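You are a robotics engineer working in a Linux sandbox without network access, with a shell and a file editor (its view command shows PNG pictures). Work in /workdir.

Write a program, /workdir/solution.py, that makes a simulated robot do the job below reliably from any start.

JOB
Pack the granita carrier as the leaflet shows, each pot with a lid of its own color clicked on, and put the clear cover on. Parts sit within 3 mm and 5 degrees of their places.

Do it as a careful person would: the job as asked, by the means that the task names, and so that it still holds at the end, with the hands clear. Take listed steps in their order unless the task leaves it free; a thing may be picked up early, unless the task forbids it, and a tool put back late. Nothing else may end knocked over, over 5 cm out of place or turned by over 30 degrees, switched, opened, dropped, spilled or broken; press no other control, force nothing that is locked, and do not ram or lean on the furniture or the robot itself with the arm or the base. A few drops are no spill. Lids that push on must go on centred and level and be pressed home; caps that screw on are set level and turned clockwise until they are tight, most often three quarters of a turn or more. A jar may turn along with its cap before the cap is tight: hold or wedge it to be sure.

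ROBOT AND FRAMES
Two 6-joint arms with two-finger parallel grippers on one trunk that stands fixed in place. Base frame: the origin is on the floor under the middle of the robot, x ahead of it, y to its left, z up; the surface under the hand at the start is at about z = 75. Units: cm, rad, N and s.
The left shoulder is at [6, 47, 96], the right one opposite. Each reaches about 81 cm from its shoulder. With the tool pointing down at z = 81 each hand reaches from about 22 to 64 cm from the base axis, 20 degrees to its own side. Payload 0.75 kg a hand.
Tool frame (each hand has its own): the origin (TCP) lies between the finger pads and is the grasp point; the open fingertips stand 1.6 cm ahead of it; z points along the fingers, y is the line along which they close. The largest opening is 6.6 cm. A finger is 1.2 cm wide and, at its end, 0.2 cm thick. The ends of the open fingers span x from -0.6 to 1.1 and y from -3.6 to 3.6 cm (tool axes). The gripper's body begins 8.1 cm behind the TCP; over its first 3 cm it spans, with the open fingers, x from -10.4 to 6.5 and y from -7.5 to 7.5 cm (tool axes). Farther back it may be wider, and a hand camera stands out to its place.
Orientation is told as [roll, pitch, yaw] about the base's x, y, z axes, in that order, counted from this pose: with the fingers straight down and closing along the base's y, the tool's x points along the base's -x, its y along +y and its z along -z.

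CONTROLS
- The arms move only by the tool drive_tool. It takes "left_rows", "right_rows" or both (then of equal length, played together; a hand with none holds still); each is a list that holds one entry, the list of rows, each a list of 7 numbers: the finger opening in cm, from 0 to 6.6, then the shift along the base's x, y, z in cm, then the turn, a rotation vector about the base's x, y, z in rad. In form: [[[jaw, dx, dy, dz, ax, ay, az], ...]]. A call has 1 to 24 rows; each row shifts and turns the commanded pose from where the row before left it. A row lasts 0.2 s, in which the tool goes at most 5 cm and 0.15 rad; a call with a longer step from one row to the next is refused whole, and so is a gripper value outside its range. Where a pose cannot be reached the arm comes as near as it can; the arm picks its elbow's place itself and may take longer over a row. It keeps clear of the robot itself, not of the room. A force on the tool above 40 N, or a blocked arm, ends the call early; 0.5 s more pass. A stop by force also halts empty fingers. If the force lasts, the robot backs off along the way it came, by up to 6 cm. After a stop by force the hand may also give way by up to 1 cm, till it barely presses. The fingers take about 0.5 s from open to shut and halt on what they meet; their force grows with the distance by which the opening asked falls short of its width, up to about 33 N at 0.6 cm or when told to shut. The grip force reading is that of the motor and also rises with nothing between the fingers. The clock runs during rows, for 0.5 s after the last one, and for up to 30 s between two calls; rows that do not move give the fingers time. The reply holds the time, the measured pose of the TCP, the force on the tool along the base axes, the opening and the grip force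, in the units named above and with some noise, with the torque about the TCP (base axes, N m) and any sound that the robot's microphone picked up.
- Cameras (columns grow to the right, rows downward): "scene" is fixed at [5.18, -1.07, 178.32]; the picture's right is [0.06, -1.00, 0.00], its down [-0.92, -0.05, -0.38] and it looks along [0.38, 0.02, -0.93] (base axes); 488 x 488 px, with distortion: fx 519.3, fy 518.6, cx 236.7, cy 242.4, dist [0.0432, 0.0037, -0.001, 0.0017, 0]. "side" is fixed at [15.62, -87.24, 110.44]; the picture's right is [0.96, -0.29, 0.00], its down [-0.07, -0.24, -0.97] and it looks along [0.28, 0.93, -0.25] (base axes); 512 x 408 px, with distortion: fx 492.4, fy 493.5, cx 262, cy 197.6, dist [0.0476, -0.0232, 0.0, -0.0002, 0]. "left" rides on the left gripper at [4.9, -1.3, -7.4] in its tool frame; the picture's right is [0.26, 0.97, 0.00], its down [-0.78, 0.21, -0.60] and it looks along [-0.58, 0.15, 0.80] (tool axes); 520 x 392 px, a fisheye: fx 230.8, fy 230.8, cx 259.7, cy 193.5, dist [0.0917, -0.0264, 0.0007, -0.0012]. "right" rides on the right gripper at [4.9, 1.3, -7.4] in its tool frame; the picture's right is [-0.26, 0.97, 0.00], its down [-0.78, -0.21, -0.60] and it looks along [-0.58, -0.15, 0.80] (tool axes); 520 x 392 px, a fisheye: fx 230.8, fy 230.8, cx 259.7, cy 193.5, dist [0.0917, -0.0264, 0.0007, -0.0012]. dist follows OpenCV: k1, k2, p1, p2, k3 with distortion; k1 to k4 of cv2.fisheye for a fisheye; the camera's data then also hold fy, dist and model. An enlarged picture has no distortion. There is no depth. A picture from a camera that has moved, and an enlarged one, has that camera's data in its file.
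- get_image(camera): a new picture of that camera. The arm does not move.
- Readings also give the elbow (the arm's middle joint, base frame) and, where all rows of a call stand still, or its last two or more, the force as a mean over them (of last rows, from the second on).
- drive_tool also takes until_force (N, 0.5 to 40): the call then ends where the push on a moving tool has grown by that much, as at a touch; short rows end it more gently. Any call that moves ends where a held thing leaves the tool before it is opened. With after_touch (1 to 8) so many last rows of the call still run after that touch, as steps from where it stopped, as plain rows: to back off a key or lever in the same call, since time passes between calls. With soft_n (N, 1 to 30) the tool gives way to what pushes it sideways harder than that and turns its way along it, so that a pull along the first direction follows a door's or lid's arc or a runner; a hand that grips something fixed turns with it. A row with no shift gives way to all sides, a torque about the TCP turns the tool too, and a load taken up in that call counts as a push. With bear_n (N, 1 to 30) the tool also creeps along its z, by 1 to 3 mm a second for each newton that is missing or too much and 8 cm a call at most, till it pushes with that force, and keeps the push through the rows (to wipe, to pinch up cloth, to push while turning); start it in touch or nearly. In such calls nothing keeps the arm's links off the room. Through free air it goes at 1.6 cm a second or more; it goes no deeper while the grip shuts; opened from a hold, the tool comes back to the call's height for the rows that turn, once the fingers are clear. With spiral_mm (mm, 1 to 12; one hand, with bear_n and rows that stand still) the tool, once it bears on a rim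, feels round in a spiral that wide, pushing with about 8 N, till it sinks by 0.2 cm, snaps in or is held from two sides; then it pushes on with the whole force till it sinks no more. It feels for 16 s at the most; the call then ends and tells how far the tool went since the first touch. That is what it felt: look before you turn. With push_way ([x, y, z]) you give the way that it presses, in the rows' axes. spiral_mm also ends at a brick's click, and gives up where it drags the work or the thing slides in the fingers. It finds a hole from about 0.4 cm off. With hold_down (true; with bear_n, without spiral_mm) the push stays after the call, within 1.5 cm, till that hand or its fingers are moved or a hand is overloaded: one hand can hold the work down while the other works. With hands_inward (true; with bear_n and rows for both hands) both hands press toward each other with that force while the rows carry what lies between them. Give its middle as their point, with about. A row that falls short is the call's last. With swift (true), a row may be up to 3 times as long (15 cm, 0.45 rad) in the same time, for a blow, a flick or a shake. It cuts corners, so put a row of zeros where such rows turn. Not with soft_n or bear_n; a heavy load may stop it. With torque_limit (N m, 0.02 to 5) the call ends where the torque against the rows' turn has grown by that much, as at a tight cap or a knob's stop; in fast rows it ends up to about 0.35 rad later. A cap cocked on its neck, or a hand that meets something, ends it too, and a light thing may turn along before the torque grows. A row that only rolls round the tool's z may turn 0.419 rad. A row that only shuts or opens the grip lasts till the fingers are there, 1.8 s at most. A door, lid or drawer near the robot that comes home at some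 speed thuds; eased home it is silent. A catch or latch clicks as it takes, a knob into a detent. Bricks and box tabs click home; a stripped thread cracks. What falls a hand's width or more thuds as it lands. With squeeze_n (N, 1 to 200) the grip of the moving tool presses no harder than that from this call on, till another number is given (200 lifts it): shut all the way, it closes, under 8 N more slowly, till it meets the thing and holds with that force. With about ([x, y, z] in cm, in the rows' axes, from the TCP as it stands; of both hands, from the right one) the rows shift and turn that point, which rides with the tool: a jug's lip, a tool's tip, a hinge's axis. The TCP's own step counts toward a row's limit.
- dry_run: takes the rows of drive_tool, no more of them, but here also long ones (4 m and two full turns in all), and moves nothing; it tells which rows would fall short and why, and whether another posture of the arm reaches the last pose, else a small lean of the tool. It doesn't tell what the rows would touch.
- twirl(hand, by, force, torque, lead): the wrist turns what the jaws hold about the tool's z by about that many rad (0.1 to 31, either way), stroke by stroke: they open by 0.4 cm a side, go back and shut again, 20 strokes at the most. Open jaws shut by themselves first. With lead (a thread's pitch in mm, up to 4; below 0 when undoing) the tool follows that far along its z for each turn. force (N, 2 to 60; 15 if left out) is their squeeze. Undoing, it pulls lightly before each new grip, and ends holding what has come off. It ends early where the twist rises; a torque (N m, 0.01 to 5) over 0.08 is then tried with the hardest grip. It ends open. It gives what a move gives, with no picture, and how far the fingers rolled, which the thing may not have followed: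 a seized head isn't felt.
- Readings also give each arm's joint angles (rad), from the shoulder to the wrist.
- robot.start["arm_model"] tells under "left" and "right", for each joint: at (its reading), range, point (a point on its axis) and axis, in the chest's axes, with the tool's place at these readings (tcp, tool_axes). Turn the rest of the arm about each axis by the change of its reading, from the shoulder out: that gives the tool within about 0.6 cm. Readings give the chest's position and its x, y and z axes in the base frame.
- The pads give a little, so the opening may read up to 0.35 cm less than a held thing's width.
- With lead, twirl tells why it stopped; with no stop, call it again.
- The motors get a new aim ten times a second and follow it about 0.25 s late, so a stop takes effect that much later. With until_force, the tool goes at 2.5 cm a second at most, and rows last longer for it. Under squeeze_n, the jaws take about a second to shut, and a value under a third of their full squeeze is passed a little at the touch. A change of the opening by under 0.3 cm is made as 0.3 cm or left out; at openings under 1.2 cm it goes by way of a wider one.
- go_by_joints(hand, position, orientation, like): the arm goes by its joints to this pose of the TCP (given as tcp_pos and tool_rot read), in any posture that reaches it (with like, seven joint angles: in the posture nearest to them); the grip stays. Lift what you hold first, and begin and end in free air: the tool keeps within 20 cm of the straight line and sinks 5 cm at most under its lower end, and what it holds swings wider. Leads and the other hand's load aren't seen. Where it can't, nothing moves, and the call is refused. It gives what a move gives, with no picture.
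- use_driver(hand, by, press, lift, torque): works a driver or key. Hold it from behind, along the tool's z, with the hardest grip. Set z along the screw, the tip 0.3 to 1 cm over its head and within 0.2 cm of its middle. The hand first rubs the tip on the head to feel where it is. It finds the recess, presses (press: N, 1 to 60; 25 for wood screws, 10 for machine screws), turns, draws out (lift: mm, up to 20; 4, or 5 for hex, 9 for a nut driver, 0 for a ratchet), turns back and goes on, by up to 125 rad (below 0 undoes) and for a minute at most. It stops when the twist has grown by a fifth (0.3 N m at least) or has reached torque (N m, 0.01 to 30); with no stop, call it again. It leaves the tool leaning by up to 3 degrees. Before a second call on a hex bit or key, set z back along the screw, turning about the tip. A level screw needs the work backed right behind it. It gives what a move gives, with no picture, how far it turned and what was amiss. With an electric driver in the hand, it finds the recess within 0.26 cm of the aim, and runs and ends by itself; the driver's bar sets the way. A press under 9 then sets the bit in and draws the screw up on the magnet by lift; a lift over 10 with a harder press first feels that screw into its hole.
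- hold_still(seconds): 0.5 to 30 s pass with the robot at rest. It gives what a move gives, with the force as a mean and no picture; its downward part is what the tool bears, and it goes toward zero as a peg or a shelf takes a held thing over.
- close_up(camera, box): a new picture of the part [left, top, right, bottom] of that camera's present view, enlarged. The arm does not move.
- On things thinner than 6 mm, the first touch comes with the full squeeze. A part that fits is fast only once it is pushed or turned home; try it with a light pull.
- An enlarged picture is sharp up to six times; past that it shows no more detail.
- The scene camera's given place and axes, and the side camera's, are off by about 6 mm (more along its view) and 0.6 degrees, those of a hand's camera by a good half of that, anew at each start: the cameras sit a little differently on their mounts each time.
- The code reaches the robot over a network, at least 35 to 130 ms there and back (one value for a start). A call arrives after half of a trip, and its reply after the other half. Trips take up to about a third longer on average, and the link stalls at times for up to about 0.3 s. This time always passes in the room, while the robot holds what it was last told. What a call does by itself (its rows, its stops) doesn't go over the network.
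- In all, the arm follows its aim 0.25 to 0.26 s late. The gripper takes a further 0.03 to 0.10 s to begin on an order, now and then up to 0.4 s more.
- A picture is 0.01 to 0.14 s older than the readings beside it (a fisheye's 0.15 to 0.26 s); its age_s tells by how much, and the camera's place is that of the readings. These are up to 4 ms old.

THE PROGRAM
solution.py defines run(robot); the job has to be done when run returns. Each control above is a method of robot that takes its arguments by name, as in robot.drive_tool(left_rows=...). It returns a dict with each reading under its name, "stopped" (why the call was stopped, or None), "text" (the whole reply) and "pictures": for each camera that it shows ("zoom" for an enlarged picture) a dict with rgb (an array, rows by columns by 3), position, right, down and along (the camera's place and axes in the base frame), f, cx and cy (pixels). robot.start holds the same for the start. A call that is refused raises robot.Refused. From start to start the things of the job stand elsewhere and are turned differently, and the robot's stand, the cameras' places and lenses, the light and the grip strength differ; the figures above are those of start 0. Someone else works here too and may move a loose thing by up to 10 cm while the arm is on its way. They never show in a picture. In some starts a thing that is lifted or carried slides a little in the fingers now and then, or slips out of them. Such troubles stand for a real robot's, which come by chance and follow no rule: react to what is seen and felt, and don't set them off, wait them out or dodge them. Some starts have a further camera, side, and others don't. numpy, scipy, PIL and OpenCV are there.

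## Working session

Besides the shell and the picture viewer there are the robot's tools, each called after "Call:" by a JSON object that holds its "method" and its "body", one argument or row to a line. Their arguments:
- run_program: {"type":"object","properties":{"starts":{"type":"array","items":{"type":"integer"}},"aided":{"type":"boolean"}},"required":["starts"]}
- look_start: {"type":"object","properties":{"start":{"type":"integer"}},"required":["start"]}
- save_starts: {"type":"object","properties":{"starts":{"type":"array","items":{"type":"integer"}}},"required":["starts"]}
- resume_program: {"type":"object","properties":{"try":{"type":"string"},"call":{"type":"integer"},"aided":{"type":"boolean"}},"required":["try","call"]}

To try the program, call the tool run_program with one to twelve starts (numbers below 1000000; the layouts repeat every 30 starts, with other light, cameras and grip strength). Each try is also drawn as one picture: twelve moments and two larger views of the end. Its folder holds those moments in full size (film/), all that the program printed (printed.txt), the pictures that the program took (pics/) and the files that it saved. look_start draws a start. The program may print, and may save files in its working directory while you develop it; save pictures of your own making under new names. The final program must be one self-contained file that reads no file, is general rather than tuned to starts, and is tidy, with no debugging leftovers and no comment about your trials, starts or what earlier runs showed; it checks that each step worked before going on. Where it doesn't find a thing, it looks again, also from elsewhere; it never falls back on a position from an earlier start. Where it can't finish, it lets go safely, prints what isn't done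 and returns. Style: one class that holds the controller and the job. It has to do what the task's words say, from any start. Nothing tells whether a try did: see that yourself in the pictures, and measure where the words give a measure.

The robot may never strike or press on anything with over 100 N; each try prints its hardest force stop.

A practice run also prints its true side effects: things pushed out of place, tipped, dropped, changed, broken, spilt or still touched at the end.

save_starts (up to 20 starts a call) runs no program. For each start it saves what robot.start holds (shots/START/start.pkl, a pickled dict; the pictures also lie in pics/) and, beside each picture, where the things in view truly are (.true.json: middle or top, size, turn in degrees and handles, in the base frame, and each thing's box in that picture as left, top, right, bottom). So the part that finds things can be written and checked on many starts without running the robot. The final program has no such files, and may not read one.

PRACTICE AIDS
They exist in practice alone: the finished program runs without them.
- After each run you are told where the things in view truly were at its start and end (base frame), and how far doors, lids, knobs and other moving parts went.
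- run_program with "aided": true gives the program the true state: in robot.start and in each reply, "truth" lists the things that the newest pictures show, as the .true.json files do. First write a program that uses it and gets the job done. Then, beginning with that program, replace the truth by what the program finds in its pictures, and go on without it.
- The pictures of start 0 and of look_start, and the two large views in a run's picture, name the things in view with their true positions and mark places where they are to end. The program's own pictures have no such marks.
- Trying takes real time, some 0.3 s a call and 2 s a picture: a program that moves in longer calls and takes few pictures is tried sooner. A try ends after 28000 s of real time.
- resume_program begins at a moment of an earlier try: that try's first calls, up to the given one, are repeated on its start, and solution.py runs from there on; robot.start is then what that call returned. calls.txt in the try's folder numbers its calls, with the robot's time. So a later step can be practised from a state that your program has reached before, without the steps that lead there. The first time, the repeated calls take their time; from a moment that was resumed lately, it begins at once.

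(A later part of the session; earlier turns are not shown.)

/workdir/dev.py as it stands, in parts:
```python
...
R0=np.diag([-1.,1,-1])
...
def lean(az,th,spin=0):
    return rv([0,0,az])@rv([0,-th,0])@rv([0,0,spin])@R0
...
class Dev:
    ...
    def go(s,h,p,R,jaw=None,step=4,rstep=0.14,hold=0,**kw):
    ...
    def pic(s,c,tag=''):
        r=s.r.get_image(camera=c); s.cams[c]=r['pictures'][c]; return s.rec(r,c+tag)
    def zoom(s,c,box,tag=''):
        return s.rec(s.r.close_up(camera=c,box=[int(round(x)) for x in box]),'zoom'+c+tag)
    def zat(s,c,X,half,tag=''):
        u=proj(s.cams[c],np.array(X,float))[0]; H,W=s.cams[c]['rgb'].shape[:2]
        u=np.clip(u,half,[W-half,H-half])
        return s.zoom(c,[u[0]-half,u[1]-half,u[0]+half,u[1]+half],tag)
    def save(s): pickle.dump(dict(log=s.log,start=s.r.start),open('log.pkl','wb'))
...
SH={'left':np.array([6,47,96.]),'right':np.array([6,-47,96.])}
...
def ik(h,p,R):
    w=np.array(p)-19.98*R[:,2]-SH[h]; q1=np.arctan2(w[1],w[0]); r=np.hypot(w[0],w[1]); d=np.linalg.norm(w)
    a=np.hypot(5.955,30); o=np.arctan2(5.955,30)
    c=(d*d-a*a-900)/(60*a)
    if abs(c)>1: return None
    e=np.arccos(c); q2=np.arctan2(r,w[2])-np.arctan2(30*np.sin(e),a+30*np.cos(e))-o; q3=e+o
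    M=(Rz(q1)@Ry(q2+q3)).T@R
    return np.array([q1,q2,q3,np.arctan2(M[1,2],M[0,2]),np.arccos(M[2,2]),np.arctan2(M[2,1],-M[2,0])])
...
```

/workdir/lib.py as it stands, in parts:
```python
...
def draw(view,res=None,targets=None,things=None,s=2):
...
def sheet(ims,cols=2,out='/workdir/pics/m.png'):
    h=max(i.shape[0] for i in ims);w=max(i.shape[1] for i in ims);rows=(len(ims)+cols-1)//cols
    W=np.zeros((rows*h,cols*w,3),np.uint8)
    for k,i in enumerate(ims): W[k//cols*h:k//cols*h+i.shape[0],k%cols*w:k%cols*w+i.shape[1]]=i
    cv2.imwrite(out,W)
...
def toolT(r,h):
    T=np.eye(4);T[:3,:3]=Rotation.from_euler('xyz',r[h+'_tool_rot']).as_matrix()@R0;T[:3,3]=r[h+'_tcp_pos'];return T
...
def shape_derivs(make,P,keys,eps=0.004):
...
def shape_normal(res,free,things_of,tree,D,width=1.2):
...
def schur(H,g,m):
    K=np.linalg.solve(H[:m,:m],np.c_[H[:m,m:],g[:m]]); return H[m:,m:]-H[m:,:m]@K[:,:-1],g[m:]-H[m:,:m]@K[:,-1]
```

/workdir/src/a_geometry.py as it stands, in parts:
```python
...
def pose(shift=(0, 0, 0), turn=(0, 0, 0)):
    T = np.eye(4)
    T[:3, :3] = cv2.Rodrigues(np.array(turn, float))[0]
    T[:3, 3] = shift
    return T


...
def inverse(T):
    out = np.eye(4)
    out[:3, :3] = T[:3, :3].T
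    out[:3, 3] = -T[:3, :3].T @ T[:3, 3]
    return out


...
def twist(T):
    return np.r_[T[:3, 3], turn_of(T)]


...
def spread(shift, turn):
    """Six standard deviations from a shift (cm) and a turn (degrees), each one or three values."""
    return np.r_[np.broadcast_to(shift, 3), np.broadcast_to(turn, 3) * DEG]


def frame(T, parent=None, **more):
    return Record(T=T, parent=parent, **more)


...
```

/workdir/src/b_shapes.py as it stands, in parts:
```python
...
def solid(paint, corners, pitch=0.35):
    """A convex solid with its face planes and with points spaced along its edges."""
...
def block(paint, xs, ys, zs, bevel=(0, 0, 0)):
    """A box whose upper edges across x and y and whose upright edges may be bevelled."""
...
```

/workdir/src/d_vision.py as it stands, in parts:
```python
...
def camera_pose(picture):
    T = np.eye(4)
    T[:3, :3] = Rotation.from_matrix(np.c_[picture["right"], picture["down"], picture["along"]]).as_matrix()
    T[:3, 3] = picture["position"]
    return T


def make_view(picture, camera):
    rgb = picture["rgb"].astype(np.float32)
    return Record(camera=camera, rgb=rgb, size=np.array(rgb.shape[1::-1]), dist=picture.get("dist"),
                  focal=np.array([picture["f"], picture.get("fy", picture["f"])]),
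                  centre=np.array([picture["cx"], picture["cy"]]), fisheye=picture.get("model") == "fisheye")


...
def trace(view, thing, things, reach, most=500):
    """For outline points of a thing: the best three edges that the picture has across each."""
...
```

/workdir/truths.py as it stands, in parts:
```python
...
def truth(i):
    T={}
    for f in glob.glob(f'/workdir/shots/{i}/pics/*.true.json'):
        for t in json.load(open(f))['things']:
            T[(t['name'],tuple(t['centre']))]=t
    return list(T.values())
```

View /workdir/pics/m.png

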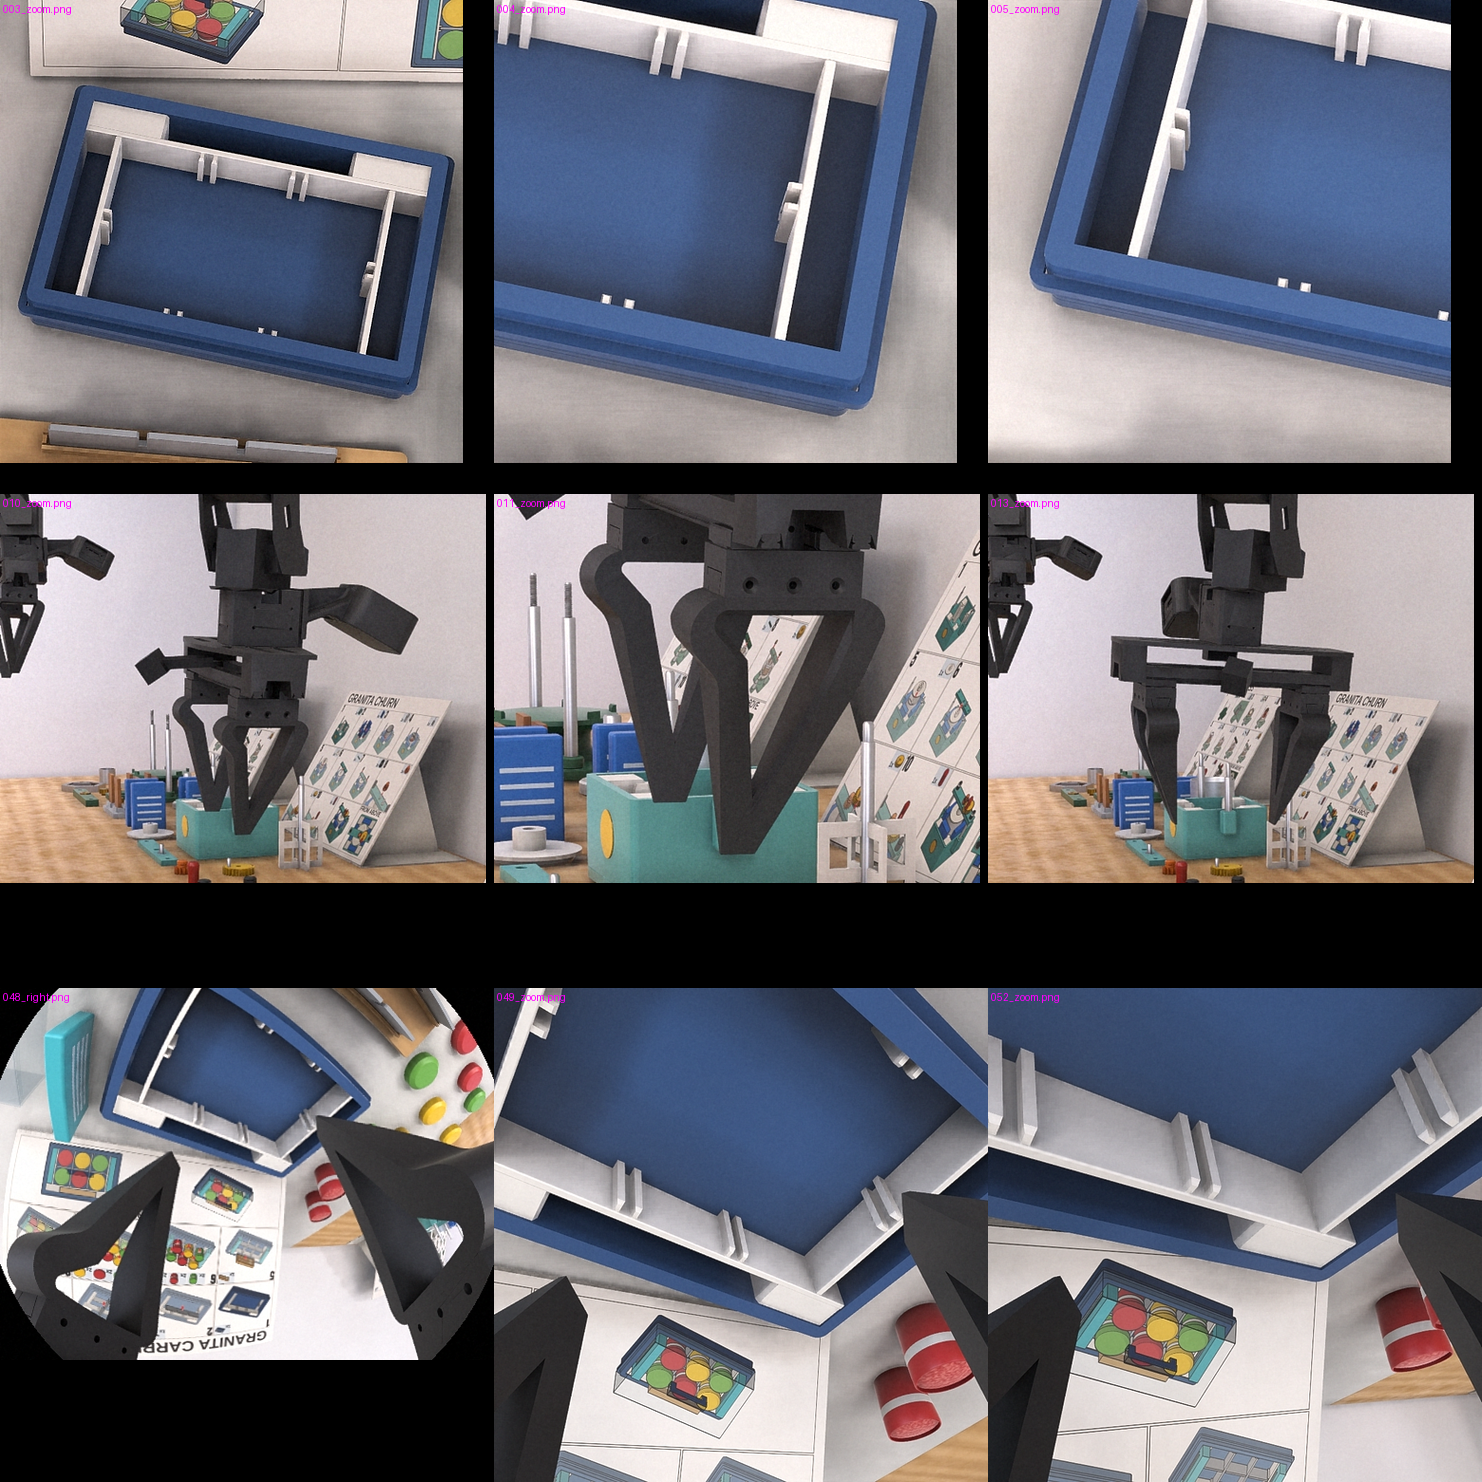

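```bash
cd /workdir && cat > solution.py <<'E'
import sys,os,time
sys.path.insert(0,'/workdir')
from dev import *
def run(robot):
    D=Dev(robot); truth={}
    for t in robot.start['truth']: truth.setdefault(t['name'],[]).append(np.array(t['centre']))
    park={'left':[27,39,108],'right':[26,-41,109]}
    for h,p in(('left',[22,20,100]),('right',[22,-20,100])):
        D.go(h,p,R0)
        for w in(6.6,4.8,3,1.6,0):
            D.go(h,p,R0,jaw=w,hold=5); D.pic(h,'F'); D.zoom(h,[130,100,390,360],'F')
        D.go(h,park[h],R0,jaw=6.6)
    D.pic('scene')
    for n in('long divider','short divider','freezer pack','spoon packet','granita pot','pot lid','carrier cover'):
        for c in truth[n][:2]:
            half={'long divider':75,'carrier cover':80}.get(n,40)
            D.zat('scene',c,half,n)
            if 'side' in D.cams: D.zat('side',c,half*(2 if n=='carrier cover' else 1),n)
    def look(h,c,az,th,dist,tag,half=70):
        R=lean(az,th); p=c-dist*(R@np.array([-0.8,0,0.6]))-R@[4.9,0,-7.4]
        p[2]=max(p[2],86.5)
        if ik(h,p,R) is None: return
        D.go(h,p,R,hold=1); D.pic(h,tag); D.zat(h,c,half,tag)
    for h,names in(('right',('long divider','short divider','freezer pack','spoon packet','carrier cover')),('left',('short divider','granita pot','pot lid'))):
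        for n in names:
            for c in truth[n][:2]:
                a=np.arctan2(*(c-SH[h])[1::-1])
                for da,th in((-0.7,-0.2),(0.7,0.1),(0,-0.5)):
                    look(h,c,a+da,th,17,n,100 if n in('long divider','carrier cover') else 70)
        D.go(h,park[h],R0)
    D.save()
E
```

```text
(no output)
```

Call:
{"method": "run_program", "body": {
  "starts": [0,3],
  "aided": true
}}

```text
start 0: the program ran to its end; ended at 128 s after 164 calls; force stops 0; side effects: none; picture: runs/007_start0/film.png
truly, at the start (base frame, cm): carrier base middle [52.5, -5.1, 77.1], turned -99.0 degrees; long divider middle [38.1, -2.7, 77.8], turned -92.0 degrees; short divider middle [33.5, 4.1, 77.8], turned -92.0 degrees; freezer pack middle [40.1, -21.9, 78.1], turned -3.0 degrees; short divider middle [33.1, -9.1, 77.8], turned -92.0 degrees; freezer pack middle [55.3, -22.1, 78.1], turned -1.0 degrees; spoon packet middle [28.3, -17.0, 77.8], turned -97.0 degrees; granita pot middle [49.7, 24.2, 77.7], turned -93.0 degrees; granita pot middle [62.3, 16.7, 77.7], turned 164.0 degrees; granita pot middle [53.9, 38.8, 77.7], turned -65.0 degrees; granita pot middle [52.1, 17.1, 77.7], turned -83.0 degrees; granita pot middle [56.8, 26.6, 77.7], turned 162.0 degrees; granita pot middle [70.5, 21.2, 77.7], turned 48.0 degrees; carrier cover middle [44.7, -34.5, 79.3], turned -2.0 degrees; pot lid middle [42.4, 39.1, 75.8], turned -5.0 degrees; pot lid middle [30.5, 17.9, 75.8], turned -89.0 degrees
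truly, at the end (base frame, cm): carrier base middle [52.5, -5.1, 77.1], turned -99.0 degrees; long divider middle [38.1, -2.7, 77.8], turned -92.0 degrees; short divider middle [33.5, 4.1, 77.8], turned -92.0 degrees; freezer pack middle [40.1, -21.9, 78.1], turned -3.0 degrees; short divider middle [33.1, -9.1, 77.8], turned -92.0 degrees; freezer pack middle [55.3, -22.1, 78.1], turned -1.0 degrees; spoon packet middle [28.3, -17.0, 77.8], turned -97.0 degrees; granita pot middle [49.7, 24.2, 77.7], turned -93.0 degrees; granita pot middle [62.3, 16.7, 77.7], turned 164.0 degrees; granita pot middle [53.9, 38.8, 77.7], turned -65.0 degrees; granita pot middle [52.1, 17.1, 77.7], turned -83.0 degrees; granita pot middle [56.8, 26.6, 77.7], turned 162.0 degrees; granita pot middle [70.5, 21.2, 77.7], turned 48.0 degrees; carrier cover middle [44.7, -34.5, 79.3], turned -2.0 degrees; pot lid middle [42.4, 39.1, 75.8], turned -5.0 degrees; pot lid middle [30.5, 17.9, 75.8], turned -89.0 degrees

start 3: the program ran to its end; ended at 131 s after 164 calls; force stops 0; side effects: none; picture: runs/007_start3/film.png
truly, at the start (base frame, cm): carrier base middle [54.4, 1.9, 77.1], turned -93.0 degrees; long divider middle [35.9, 1.1, 77.8], turned -101.0 degrees; short divider middle [32.4, 8.5, 77.8], turned -101.0 degrees; freezer pack middle [42.7, -16.5, 78.1], turned 15.0 degrees; short divider middle [29.9, -4.5, 77.8], turned -101.0 degrees; freezer pack middle [57.2, -14.9, 78.1], turned -10.0 degrees; spoon packet middle [29.5, -33.7, 77.8], turned 105.0 degrees; granita pot middle [47.7, 29.9, 77.7], turned -105.0 degrees; granita pot middle [60.6, 19.6, 77.7], turned -109.0 degrees; granita pot middle [74.7, 28.6, 77.7], turned 130.0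 degrees; granita pot middle [52.9, 21.1, 77.7], turned -105.0 degrees; granita pot middle [55.7, 40.8, 77.7], turned -54.0 degrees; granita pot middle [56.3, 31.7, 77.7], turned 102.0 degrees; carrier cover middle [50.2, -29.5, 79.3], turned 1.0 degrees; pot lid middle [47.9, 39.7, 75.8], turned -86.0 degrees; pot lid middle [29.9, 20.9, 75.8], turned 101.0 degrees
truly, at the end (base frame, cm): carrier base middle [54.4, 1.9, 77.1], turned -93.0 degrees; long divider middle [35.9, 1.1, 77.8], turned -101.0 degrees; short divider middle [32.4, 8.5, 77.8], turned -101.0 degrees; freezer pack middle [42.7, -16.5, 78.1], turned 15.0 degrees; short divider middle [29.9, -4.5, 77.8], turned -101.0 degrees; freezer pack middle [57.2, -14.9, 78.1], turned -10.0 degrees; spoon packet middle [29.5, -33.7, 77.8], turned 105.0 degrees; granita pot middle [47.7, 29.9, 77.7], turned -105.0 degrees; granita pot middle [60.6, 19.6, 77.7], turned -109.0 degrees; granita pot middle [74.7, 28.6, 77.7], turned 130.0 degrees; granita pot middle [52.9, 21.1, 77.7], turned -105.0 degrees; granita pot middle [55.7, 40.8, 77.7], turned -54.0 degrees; granita pot middle [56.3, 31.7, 77.7], turned 102.0 degrees; carrier cover middle [50.2, -29.5, 79.3], turned 1.0 degrees; pot lid middle [47.9, 39.7, 75.8], turned -86.0 degrees; pot lid middle [29.9, 20.9, 75.8], turned 101.0 degrees
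```

```bash
cd /workdir && cat > show.py <<'E'
import sys,pickle,cv2,numpy as np
from lib import sheet
def show(run,sel,cols=4,s=0.75):
    L=pickle.load(open(f'/workdir/runs/{run}/log.pkl','rb'))['log']; ims=[]
    for k,r in enumerate(L):
        if sel(k,r['tag']) and r.get('pictures'):
            im=cv2.resize(list(r['pictures'].values())[0]['rgb'][:,:,::-1],None,fx=s,fy=s,interpolation=cv2.INTER_AREA if s<1 else cv2.INTER_CUBIC)
            cv2.putText(im,'%d %s'%(k,r['tag']),(3,12),0,.4,(255,0,255)); ims.append(im)
    sheet(ims,cols); print(len(ims))
E
python3 -c "
from show import *
show('007_start0',lambda k,t:t.startswith('zoomside') or t.startswith('zoomscene'),4,0.7)"
```

```text
22
```

View /workdir/pics/m.png

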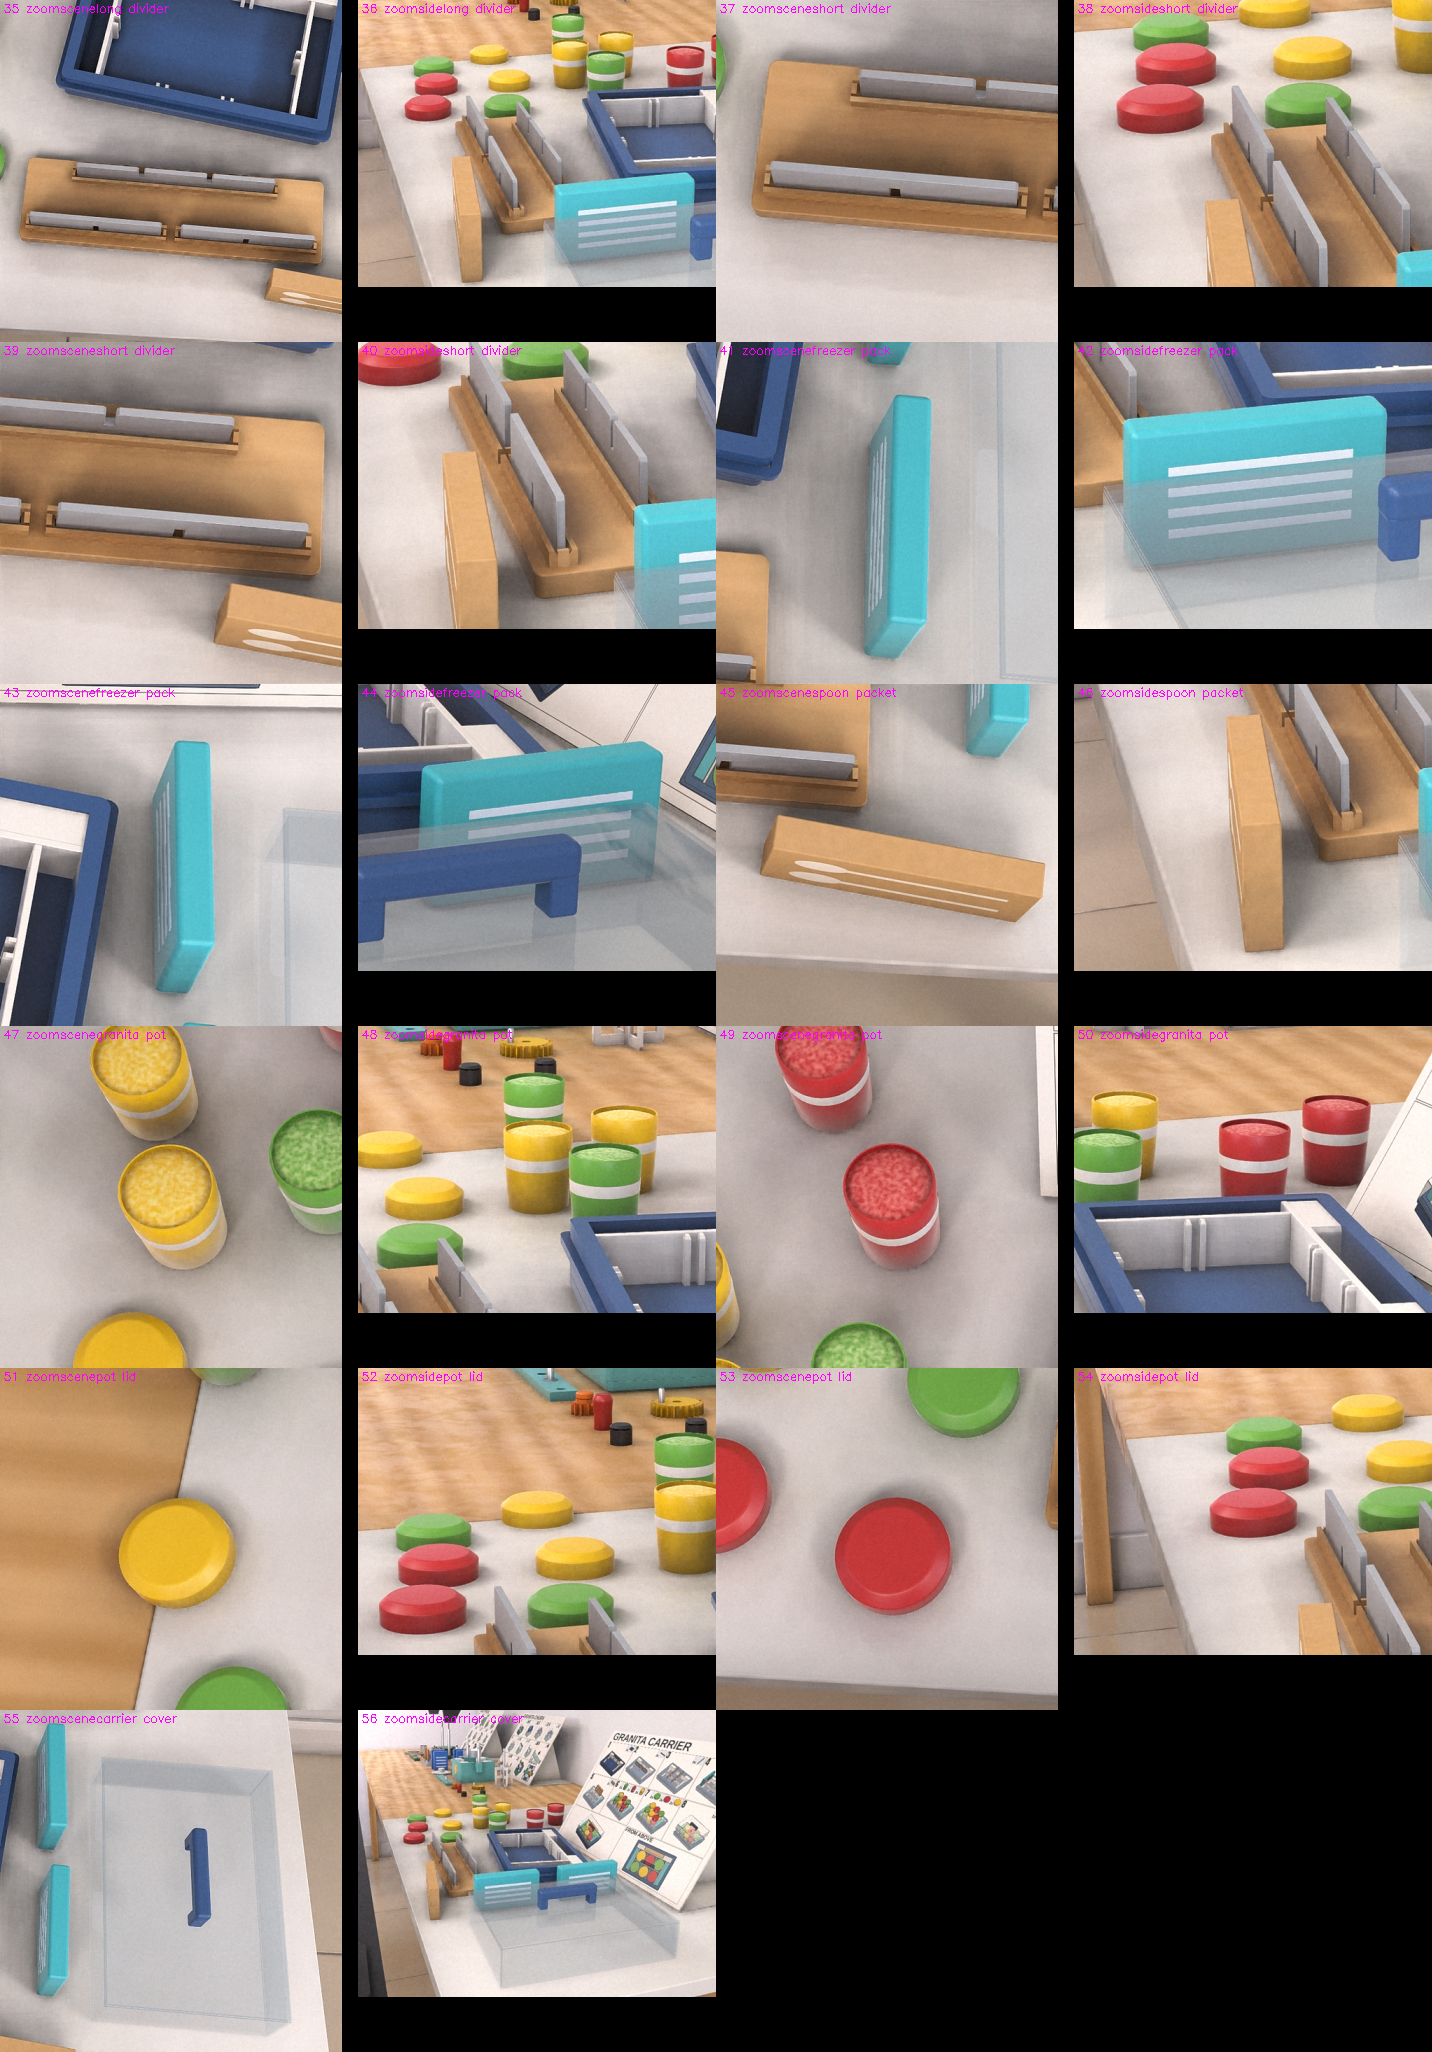

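```bash
cd /workdir && python3 -c "
from show import *
show('007_start0',lambda k,t:(t.startswith('zoomleft') or t.startswith('zoomright')) and (k<17 or k>56 and k%2==0),5,0.58)"
```

```text
23
```

View /workdir/pics/m.png

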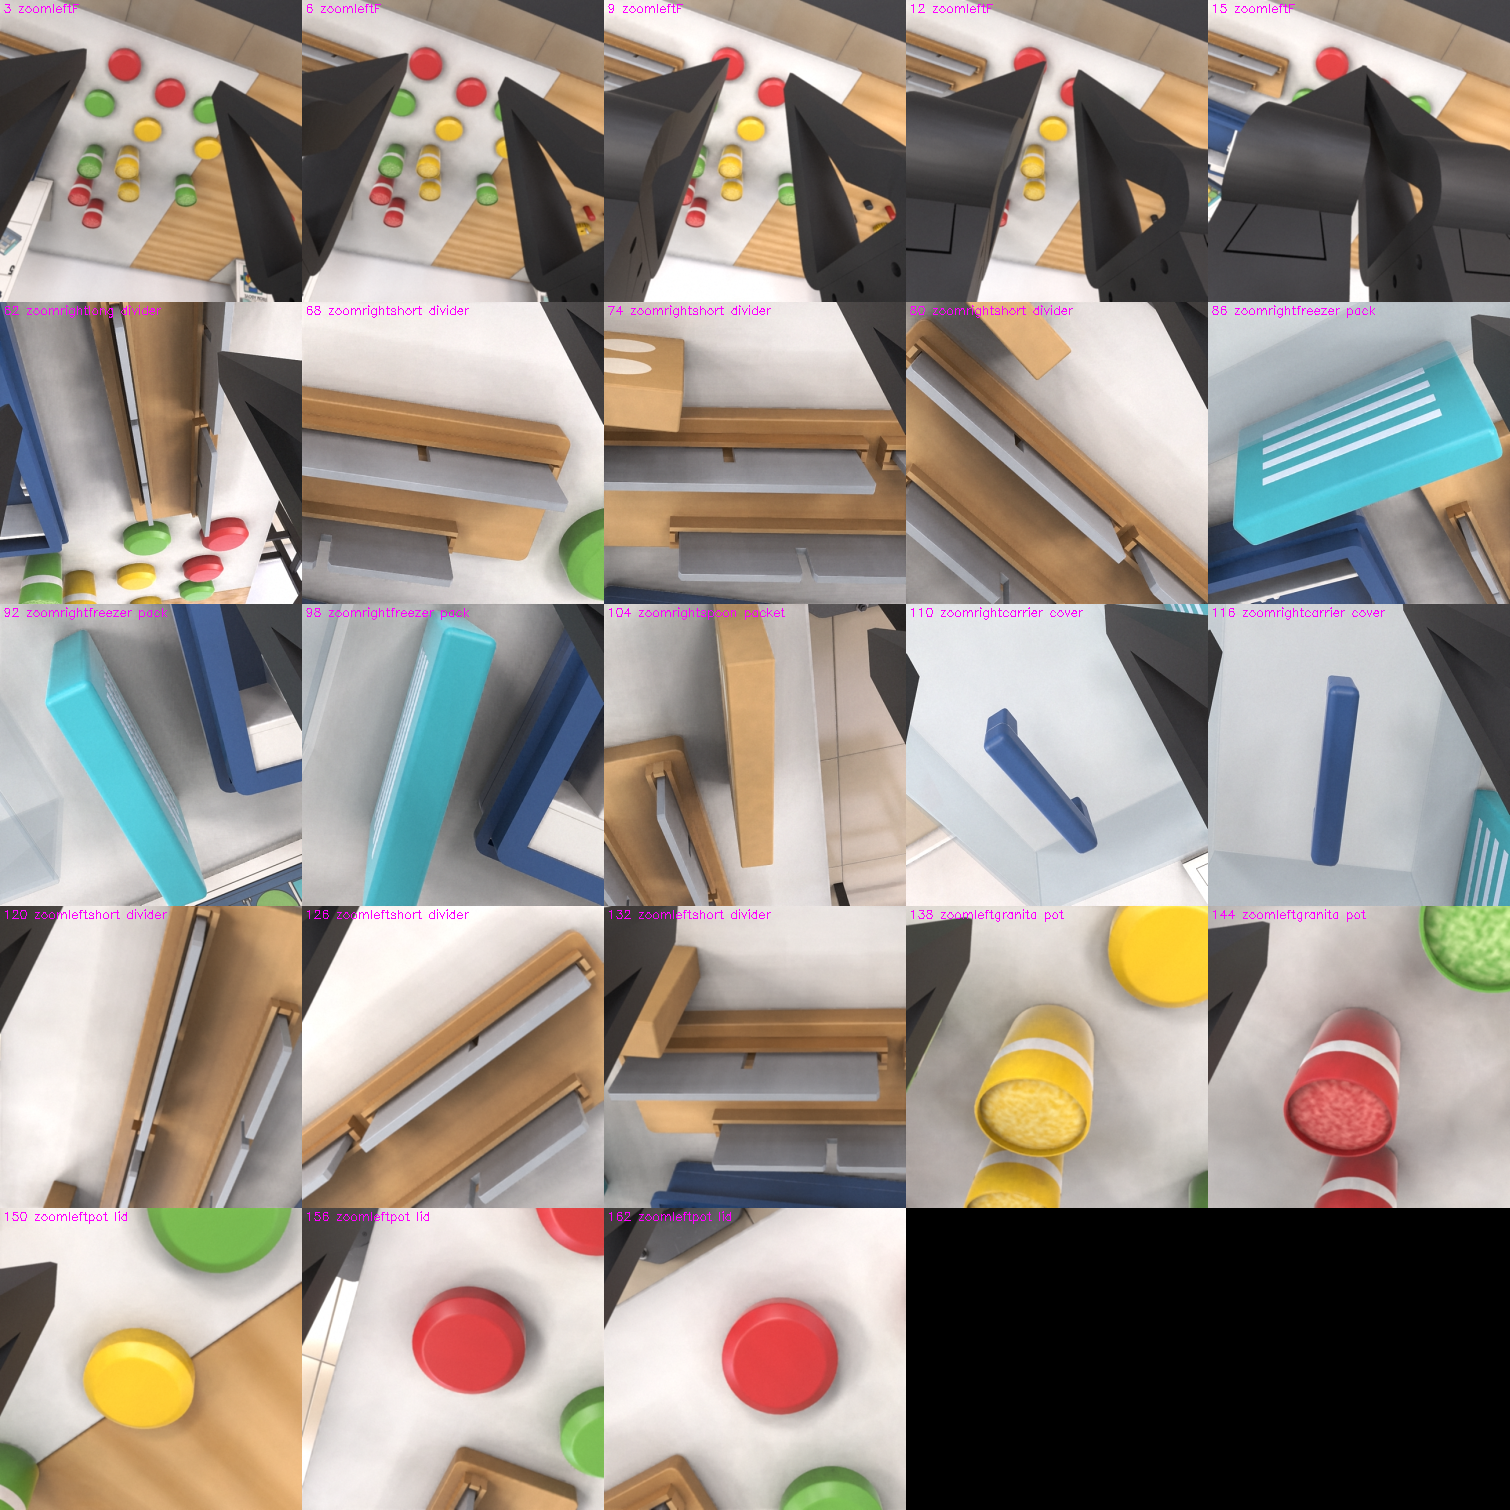

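```bash
cd /workdir && cat > t8.py <<'E'
import pickle,sys
from lib import *
FP=dict(xa0=-0.35,xb0=0.85,tz=1.6,tt=0.2,xa1=-1.7,xb1=2.2,bt=1.9,p1=0.05,p0=0.0,xa2=-1.7,xb2=2.2)
BZ=-2.6
def fshape(s=1,**kw):
    c=Record(**kw)
    return [solid('black',[(x,s*y,z) for x,y,z in((c.xa0,c.p0,c.tz),(c.xb0,c.p0,c.tz),(c.xa0,c.tt,c.tz),(c.xb0,c.tt,c.tz),(c.xa1,c.p1,BZ),(c.xb1,c.p1,BZ),(c.xa1,c.bt,BZ),(c.xb1,c.bt,BZ))],0.1)]
def root(s): return [block('black',(-2.9,3.4),(-0.25*s,2.7*s),(-7.0,-2.5))]
groups=[]
for run in('007_start0','007_start3'):
    L=pickle.load(open(f'runs/{run}/log.pkl','rb'))['log']
    for h in('left','right'):
        G=[]
        for r in L:
            if r['tag']=='go': last=r
            if r['tag'] in(h+'F','zoom'+h+'F'):
                p=list(r['pictures'].values())[0]; G.append((p,last[h+'_gripper_width'])); M=inverse(toolT(last,h))@camera_pose(p)
        groups.append(dict(M0=M,M=M.copy(),pics=G,name=run+h))
for i in range(30):
    st=pickle.load(open(f'shots/{i}/start.pkl','rb'))
    for h in('left','right'):
        p=st['pictures'][h]; M=inverse(toolT(st,h))@camera_pose(p); groups.append(dict(M0=M,M=M.copy(),pics=[(p,6.6)],name=str(i)+h))
print([w for p,w in groups[0]['pics']]); print(groups[0]['M0'],groups[1]['M0'])
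keys=['xa0','xb0','tz','tt','xa1','xb1','bt','p1']
P={k:FP[k] for k in keys+['p0']}
for it in range(7):
    base,tree,Dv=shape_derivs(lambda **k:fshape(1,**k),P,keys); S={1:base,-1:fshape(-1,**P)}
    Ht=np.zeros((len(keys)+1,)*2); gt=np.zeros(len(keys)+1); E=[];ims=[]
    for G in groups:
        cam=frame(G['M0'].copy()); views=[];allF=[];H=None
        free=[(cam,spread(.35,.4))]
        traces=[];sets=[]
        for p,w in G['pics']:
            w=min(w,6.6)
            F=[frame(pose((0,s*w/2,0)),shape=S[s],mirror=np.array([1,s,1])) for s in(-1,1)]; occ=[frame(f.T,shape=root(s)) for f,s in zip(F,(-1,1))]
            sets.append((make_view(p,cam),F,F+occ))
        cam.T=G['M'].copy()
        for reach in((25,14,8,4) if it==0 else (8,4) if it<3 else (3,)):
            traces=[e for v,F,A in sets for f in F if (e:=trace(v,f,A,reach))]
            for width in np.geomspace(.6*reach,max(.2*reach,.7),5):
                res=Record(traces=traces); H,g,m,errs=shape_normal(res,free,[f for s in sets for f in s[1]],tree,Dv,max(width,1.2))
                g[:6]+=twist(inverse(cam.T)@G['M0'])/free[0][1]**2
                st=np.linalg.solve(H[:6,:6],g[:6]); cam.T=cam.T@pose(st[:3],st[3:])
        G['M']=cam.T; a,b=schur(H,g,m); Ht+=a; gt+=b; E+=errs
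        if len(G['pics'])>1 and len(ims)<6: ims+=[draw(sets[k][0],res,s=1) for k in(0,1,5)]
    Ht[2,2]+=1/.01**2; gt[2]+=(1.6-P['tz'])/.01**2
    Ht+=np.eye(len(Ht))/.3**2
    d=np.linalg.solve(Ht,gt)
    for k,x in zip(keys,d): P[k]+=x
    print(it,{k:round(v,3) for k,v in P.items()},'bias %.2f rms %.2f n %d'%(d[-1],np.std(E),len(E)))
print(np.sqrt(np.diag(np.linalg.inv(Ht))))
O=np.array([gap(G['M0'],G['M']) for G in groups]); O[:,3:]/=DEG
print(O[:4]); print('left',O[4::2].mean(0),O[4::2].std(0)); print('right',O[5::2].mean(0),O[5::2].std(0)); print(O[4:6],O[10:12])
sheet(ims,3)
E
time python3 t8.py
```

```text
[6.61, 6.61, 4.79, 4.79, 3.0, 3.0, 1.6, 1.6, 0.0, 0.0]
[[ 0.255 -0.775 -0.578  4.843]
 [ 0.967  0.204  0.153 -1.333]
 [-0.    -0.598  0.802 -7.406]
 [ 0.     0.     0.     1.   ]] [[-0.256 -0.775 -0.577  4.812]
 [ 0.967 -0.206 -0.152  1.345]
 [-0.001 -0.597  0.802 -7.482]
 [ 0.     0.     0.     1.   ]]
0 {'xa0': np.float64(-0.142), 'xb0': np.float64(0.928), 'tz': np.float64(1.573), 'tt': np.float64(0.374), 'xa1': np.float64(-1.032), 'xb1': np.float64(1.999), 'bt': np.float64(1.862), 'p1': np.float64(0.009), 'p0': 0.0} bias -0.47 rms 1.16 n 7355
1 {'xa0': np.float64(-0.106), 'xb0': np.float64(0.902), 'tz': np.float64(1.593), 'tt': np.float64(0.334), 'xa1': np.float64(-1.328), 'xb1': np.float64(1.796), 'bt': np.float64(2.023), 'p1': np.float64(0.24), 'p0': 0.0} bias 0.15 rms 0.86 n 9567
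2 {'xa0': np.float64(-0.118), 'xb0': np.float64(0.866), 'tz': np.float64(1.597), 'tt': np.float64(0.237), 'xa1': np.float64(-1.514), 'xb1': np.float64(1.704), 'bt': np.float64(2.095), 'p1': np.float64(0.359), 'p0': 0.0} bias -0.02 rms 0.54 n 9579
3 {'xa0': np.float64(-0.126), 'xb0': np.float64(0.868), 'tz': np.float64(1.597), 'tt': np.float64(0.189), 'xa1': np.float64(-1.544), 'xb1': np.float64(1.696), 'bt': np.float64(2.072), 'p1': np.float64(0.372), 'p0': 0.0} bias -0.08 rms 0.33 n 9327
4 {'xa0': np.float64(-0.121), 'xb0': np.float64(0.874), 'tz': np.float64(1.598), 'tt': np.float64(0.173), 'xa1': np.float64(-1.54), 'xb1': np.float64(1.693), 'bt': np.float64(2.106), 'p1': np.float64(0.373), 'p0': 0.0} bias -0.07 rms 0.32 n 9417
5 {'xa0': np.float64(-0.12), 'xb0': np.float64(0.875), 'tz': np.float64(1.598), 'tt': np.float64(0.17), 'xa1': np.float64(-1.534), 'xb1': np.float64(1.694), 'bt': np.float64(2.103), 'p1': np.float64(0.37), 'p0': 0.0} bias -0.08 rms 0.32 n 9361
6 {'xa0': np.float64(-0.119), 'xb0': np.float64(0.876), 'tz': np.float64(1.598), 'tt': np.float64(0.169), 'xa1': np.float64(-1.536), 'xb1': np.float64(1.693), 'bt': np.float64(2.11), 'p1': np.float64(0.371), 'p0': 0.0} bias -0.08 rms 0.33 n 9404
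[0.043 0.043 0.01  0.01  0.046 0.049 0.095 0.01  0.061]
[[ 0.349 -0.093 -0.065 -0.015  0.094  0.254]
 [ 0.096  0.031  0.547 -0.109  0.06   0.153]
 [-0.111 -0.15  -0.073  0.102 -0.161 -0.451]
 [ 0.315 -0.163 -0.389  0.308  0.005  0.205]]
left [ 0.12  -0.049 -0.191  0.071 -0.029 -0.022] [0.362 0.169 0.446 0.157 0.126 0.307]
right [-0.137 -0.145  0.257 -0.07   0.033  0.215] [0.321 0.273 0.475 0.278 0.269 1.243]
[[ 0.363 -0.104 -0.112 -0.144  0.062  0.279]
 [-0.478  0.098  0.551 -1.068  1.182  3.487]] [[-0.097 -0.165 -0.121  0.122 -0.154 -0.327]
 [ 0.105 -0.59   0.392  0.309 -0.098 -1.132]]
real	2m2.019s
user	1m58.526s
sys	0m0.927s
```

View /workdir/pics/m.png

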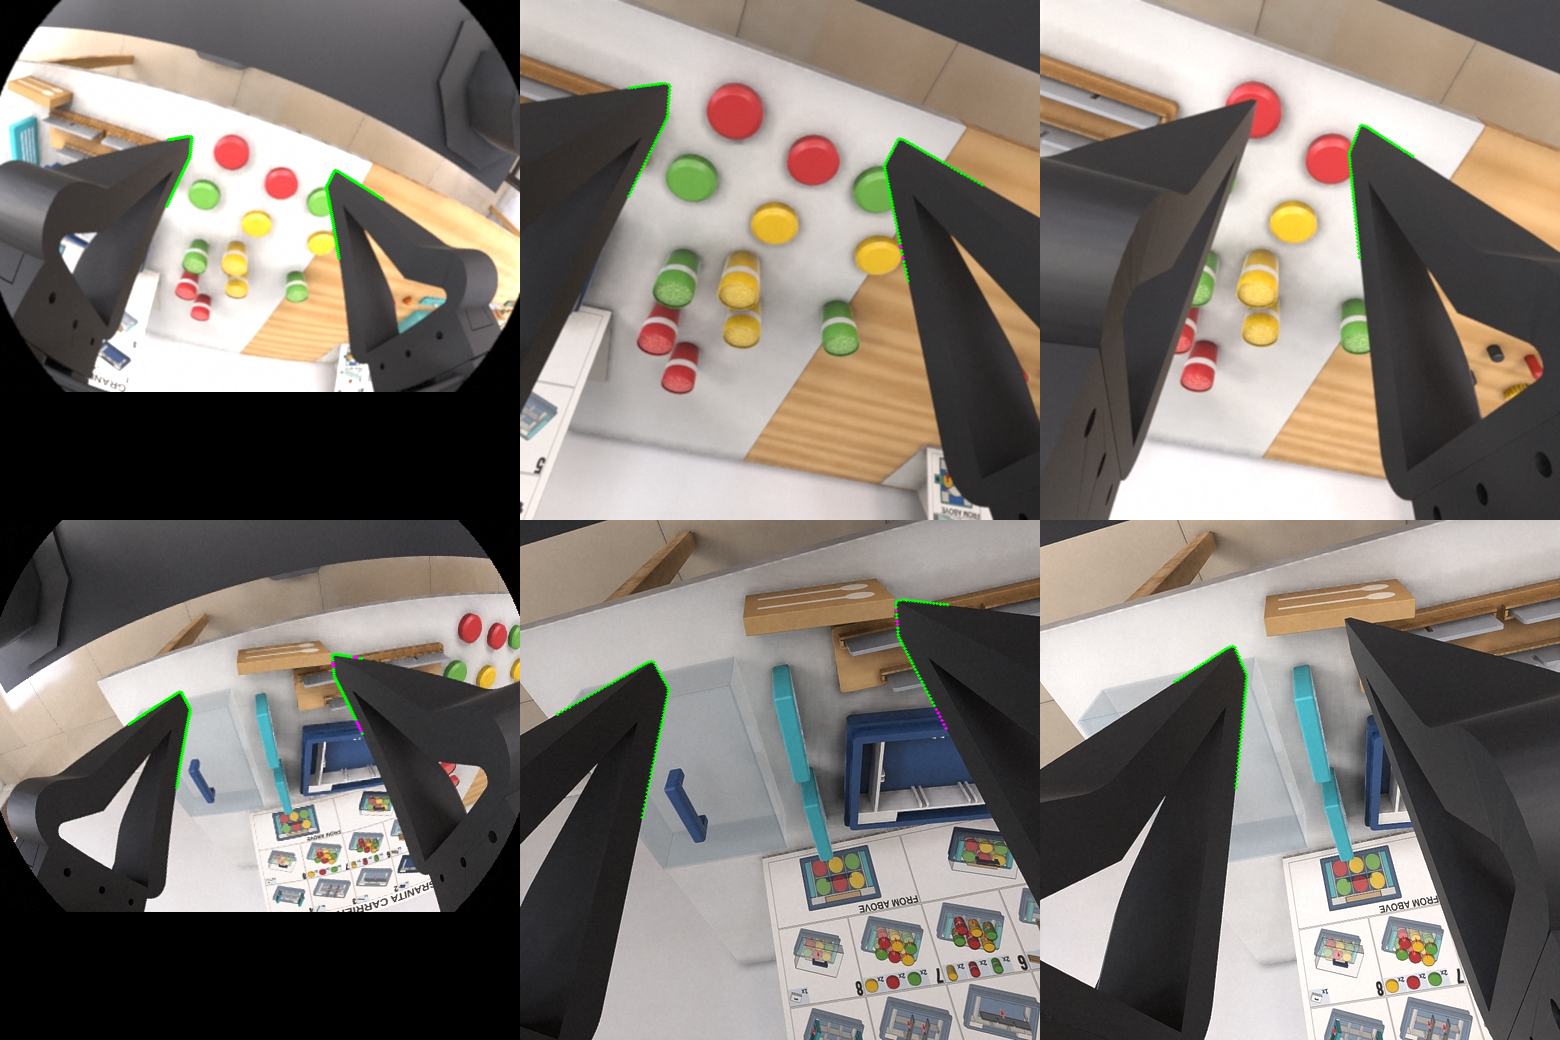

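```bash
cd /workdir && python3 - <<'E'
s=open('t8.py').read()
a=s.index('FP=');b=s.index('groups=[]')
s=s[:a]+'''FP=dict(xa0=-0.12,xb0=0.88,tz=1.6,tt=0.17,xa1=-2.2,xb1=2.08,bt=3.0,p1=0.55,p0=0.0,bx=1.9,bz=-5.2,br=1.0,q0=0.55,q1=2.9,dx=0.0,dx1=0.0)
BZ=-4.6
def fshape(s=1,**kw):
    c=Record(**kw);d=s*c.dx;e=s*c.dx1
    return [solid('black',[(x,s*y,z) for x,y,z in((c.xa0+d,c.p0,c.tz),(c.xb0+d,c.p0,c.tz),(c.xa0+d,c.tt,c.tz),(c.xb0+d,c.tt,c.tz),(c.xa1+e,c.p1,BZ),(c.xb1+e,c.p1,BZ),(c.xa1+e,c.bt,BZ),(c.xb1+e,c.bt,BZ))],0.1),
       solid('black',[(c.bx+c.br*np.cos(a),s*y,c.bz+c.br*np.sin(a)) for a in np.arange(24)*np.pi/12 for y in(c.q0,c.q1)],0.1)]
def root(s): return [block('black',(-2.6,1.9),(0.4*s,3.2*s),(-8.1,-4.5))]
'''+s[b:]
s=s.replace("'bt','p1']","'bt','p1','bx','bz','br','q0','q1']").replace("P={k:FP[k] for k in keys+['p0']}","P=dict(FP)").replace('for i in range(30)','for i in range(0)').replace("print(O[:4]);","print(O[:4]); #").replace("round(v,3)","round(float(v),3)")
s=s.replace("Ht+=np.eye","Ht[0,0]+=1/.02**2; gt[0]+=(-0.15-P['xa0'])/.02**2; Ht+=np.eye").replace("(0,1,5)","(0,4,7)")
open('t8.py','w').write(s)
E
time python3 t8.py | tail -9
```

```text
3 {'xa0': -0.153, 'xb0': 0.864, 'tz': 1.6, 'tt': 0.088, 'xa1': -2.334, 'xb1': 2.1, 'bt': 2.819, 'p1': 0.596, 'p0': 0.0, 'bx': 1.478, 'bz': -4.92, 'br': 1.167, 'q0': 0.584, 'q1': 2.964, 'dx': 0.0, 'dx1': 0.0} bias -0.34 rms 0.66 n 8720
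4 {'xa0': -0.152, 'xb0': 0.867, 'tz': 1.6, 'tt': 0.088, 'xa1': -2.327, 'xb1': 2.108, 'bt': 2.797, 'p1': 0.593, 'p0': 0.0, 'bx': 1.492, 'bz': -4.857, 'br': 1.115, 'q0': 0.583, 'q1': 2.97, 'dx': 0.0, 'dx1': 0.0} bias -0.31 rms 0.68 n 8826
5 {'xa0': -0.153, 'xb0': 0.868, 'tz': 1.599, 'tt': 0.089, 'xa1': -2.316, 'xb1': 2.118, 'bt': 2.776, 'p1': 0.59, 'p0': 0.0, 'bx': 1.58, 'bz': -4.832, 'br': 1.031, 'q0': 0.583, 'q1': 2.938, 'dx': 0.0, 'dx1': 0.0} bias -0.27 rms 0.68 n 8913
6 {'xa0': -0.154, 'xb0': 0.869, 'tz': 1.6, 'tt': 0.09, 'xa1': -2.309, 'xb1': 2.128, 'bt': 2.765, 'p1': 0.589, 'p0': 0.0, 'bx': 1.627, 'bz': -4.847, 'br': 1.008, 'q0': 0.583, 'q1': 2.892, 'dx': 0.0, 'dx1': 0.0} bias -0.25 rms 0.67 n 8953
[0.02  0.02  0.01  0.006 0.031 0.029 0.011 0.004 0.031 0.014 0.008 0.3   0.008 0.034]
[[ 0.3   -0.08  -0.056  0.069  0.152  0.258]
 [ 0.048  0.049  0.59   0.035  0.058  0.196]
 [-0.156 -0.192 -0.034 -0.11  -0.133 -0.565]
 [ 0.289 -0.151 -0.375  0.372 -0.053  0.231]]
real	1m8.531s
user	1m7.906s
sys	0m0.669s
```

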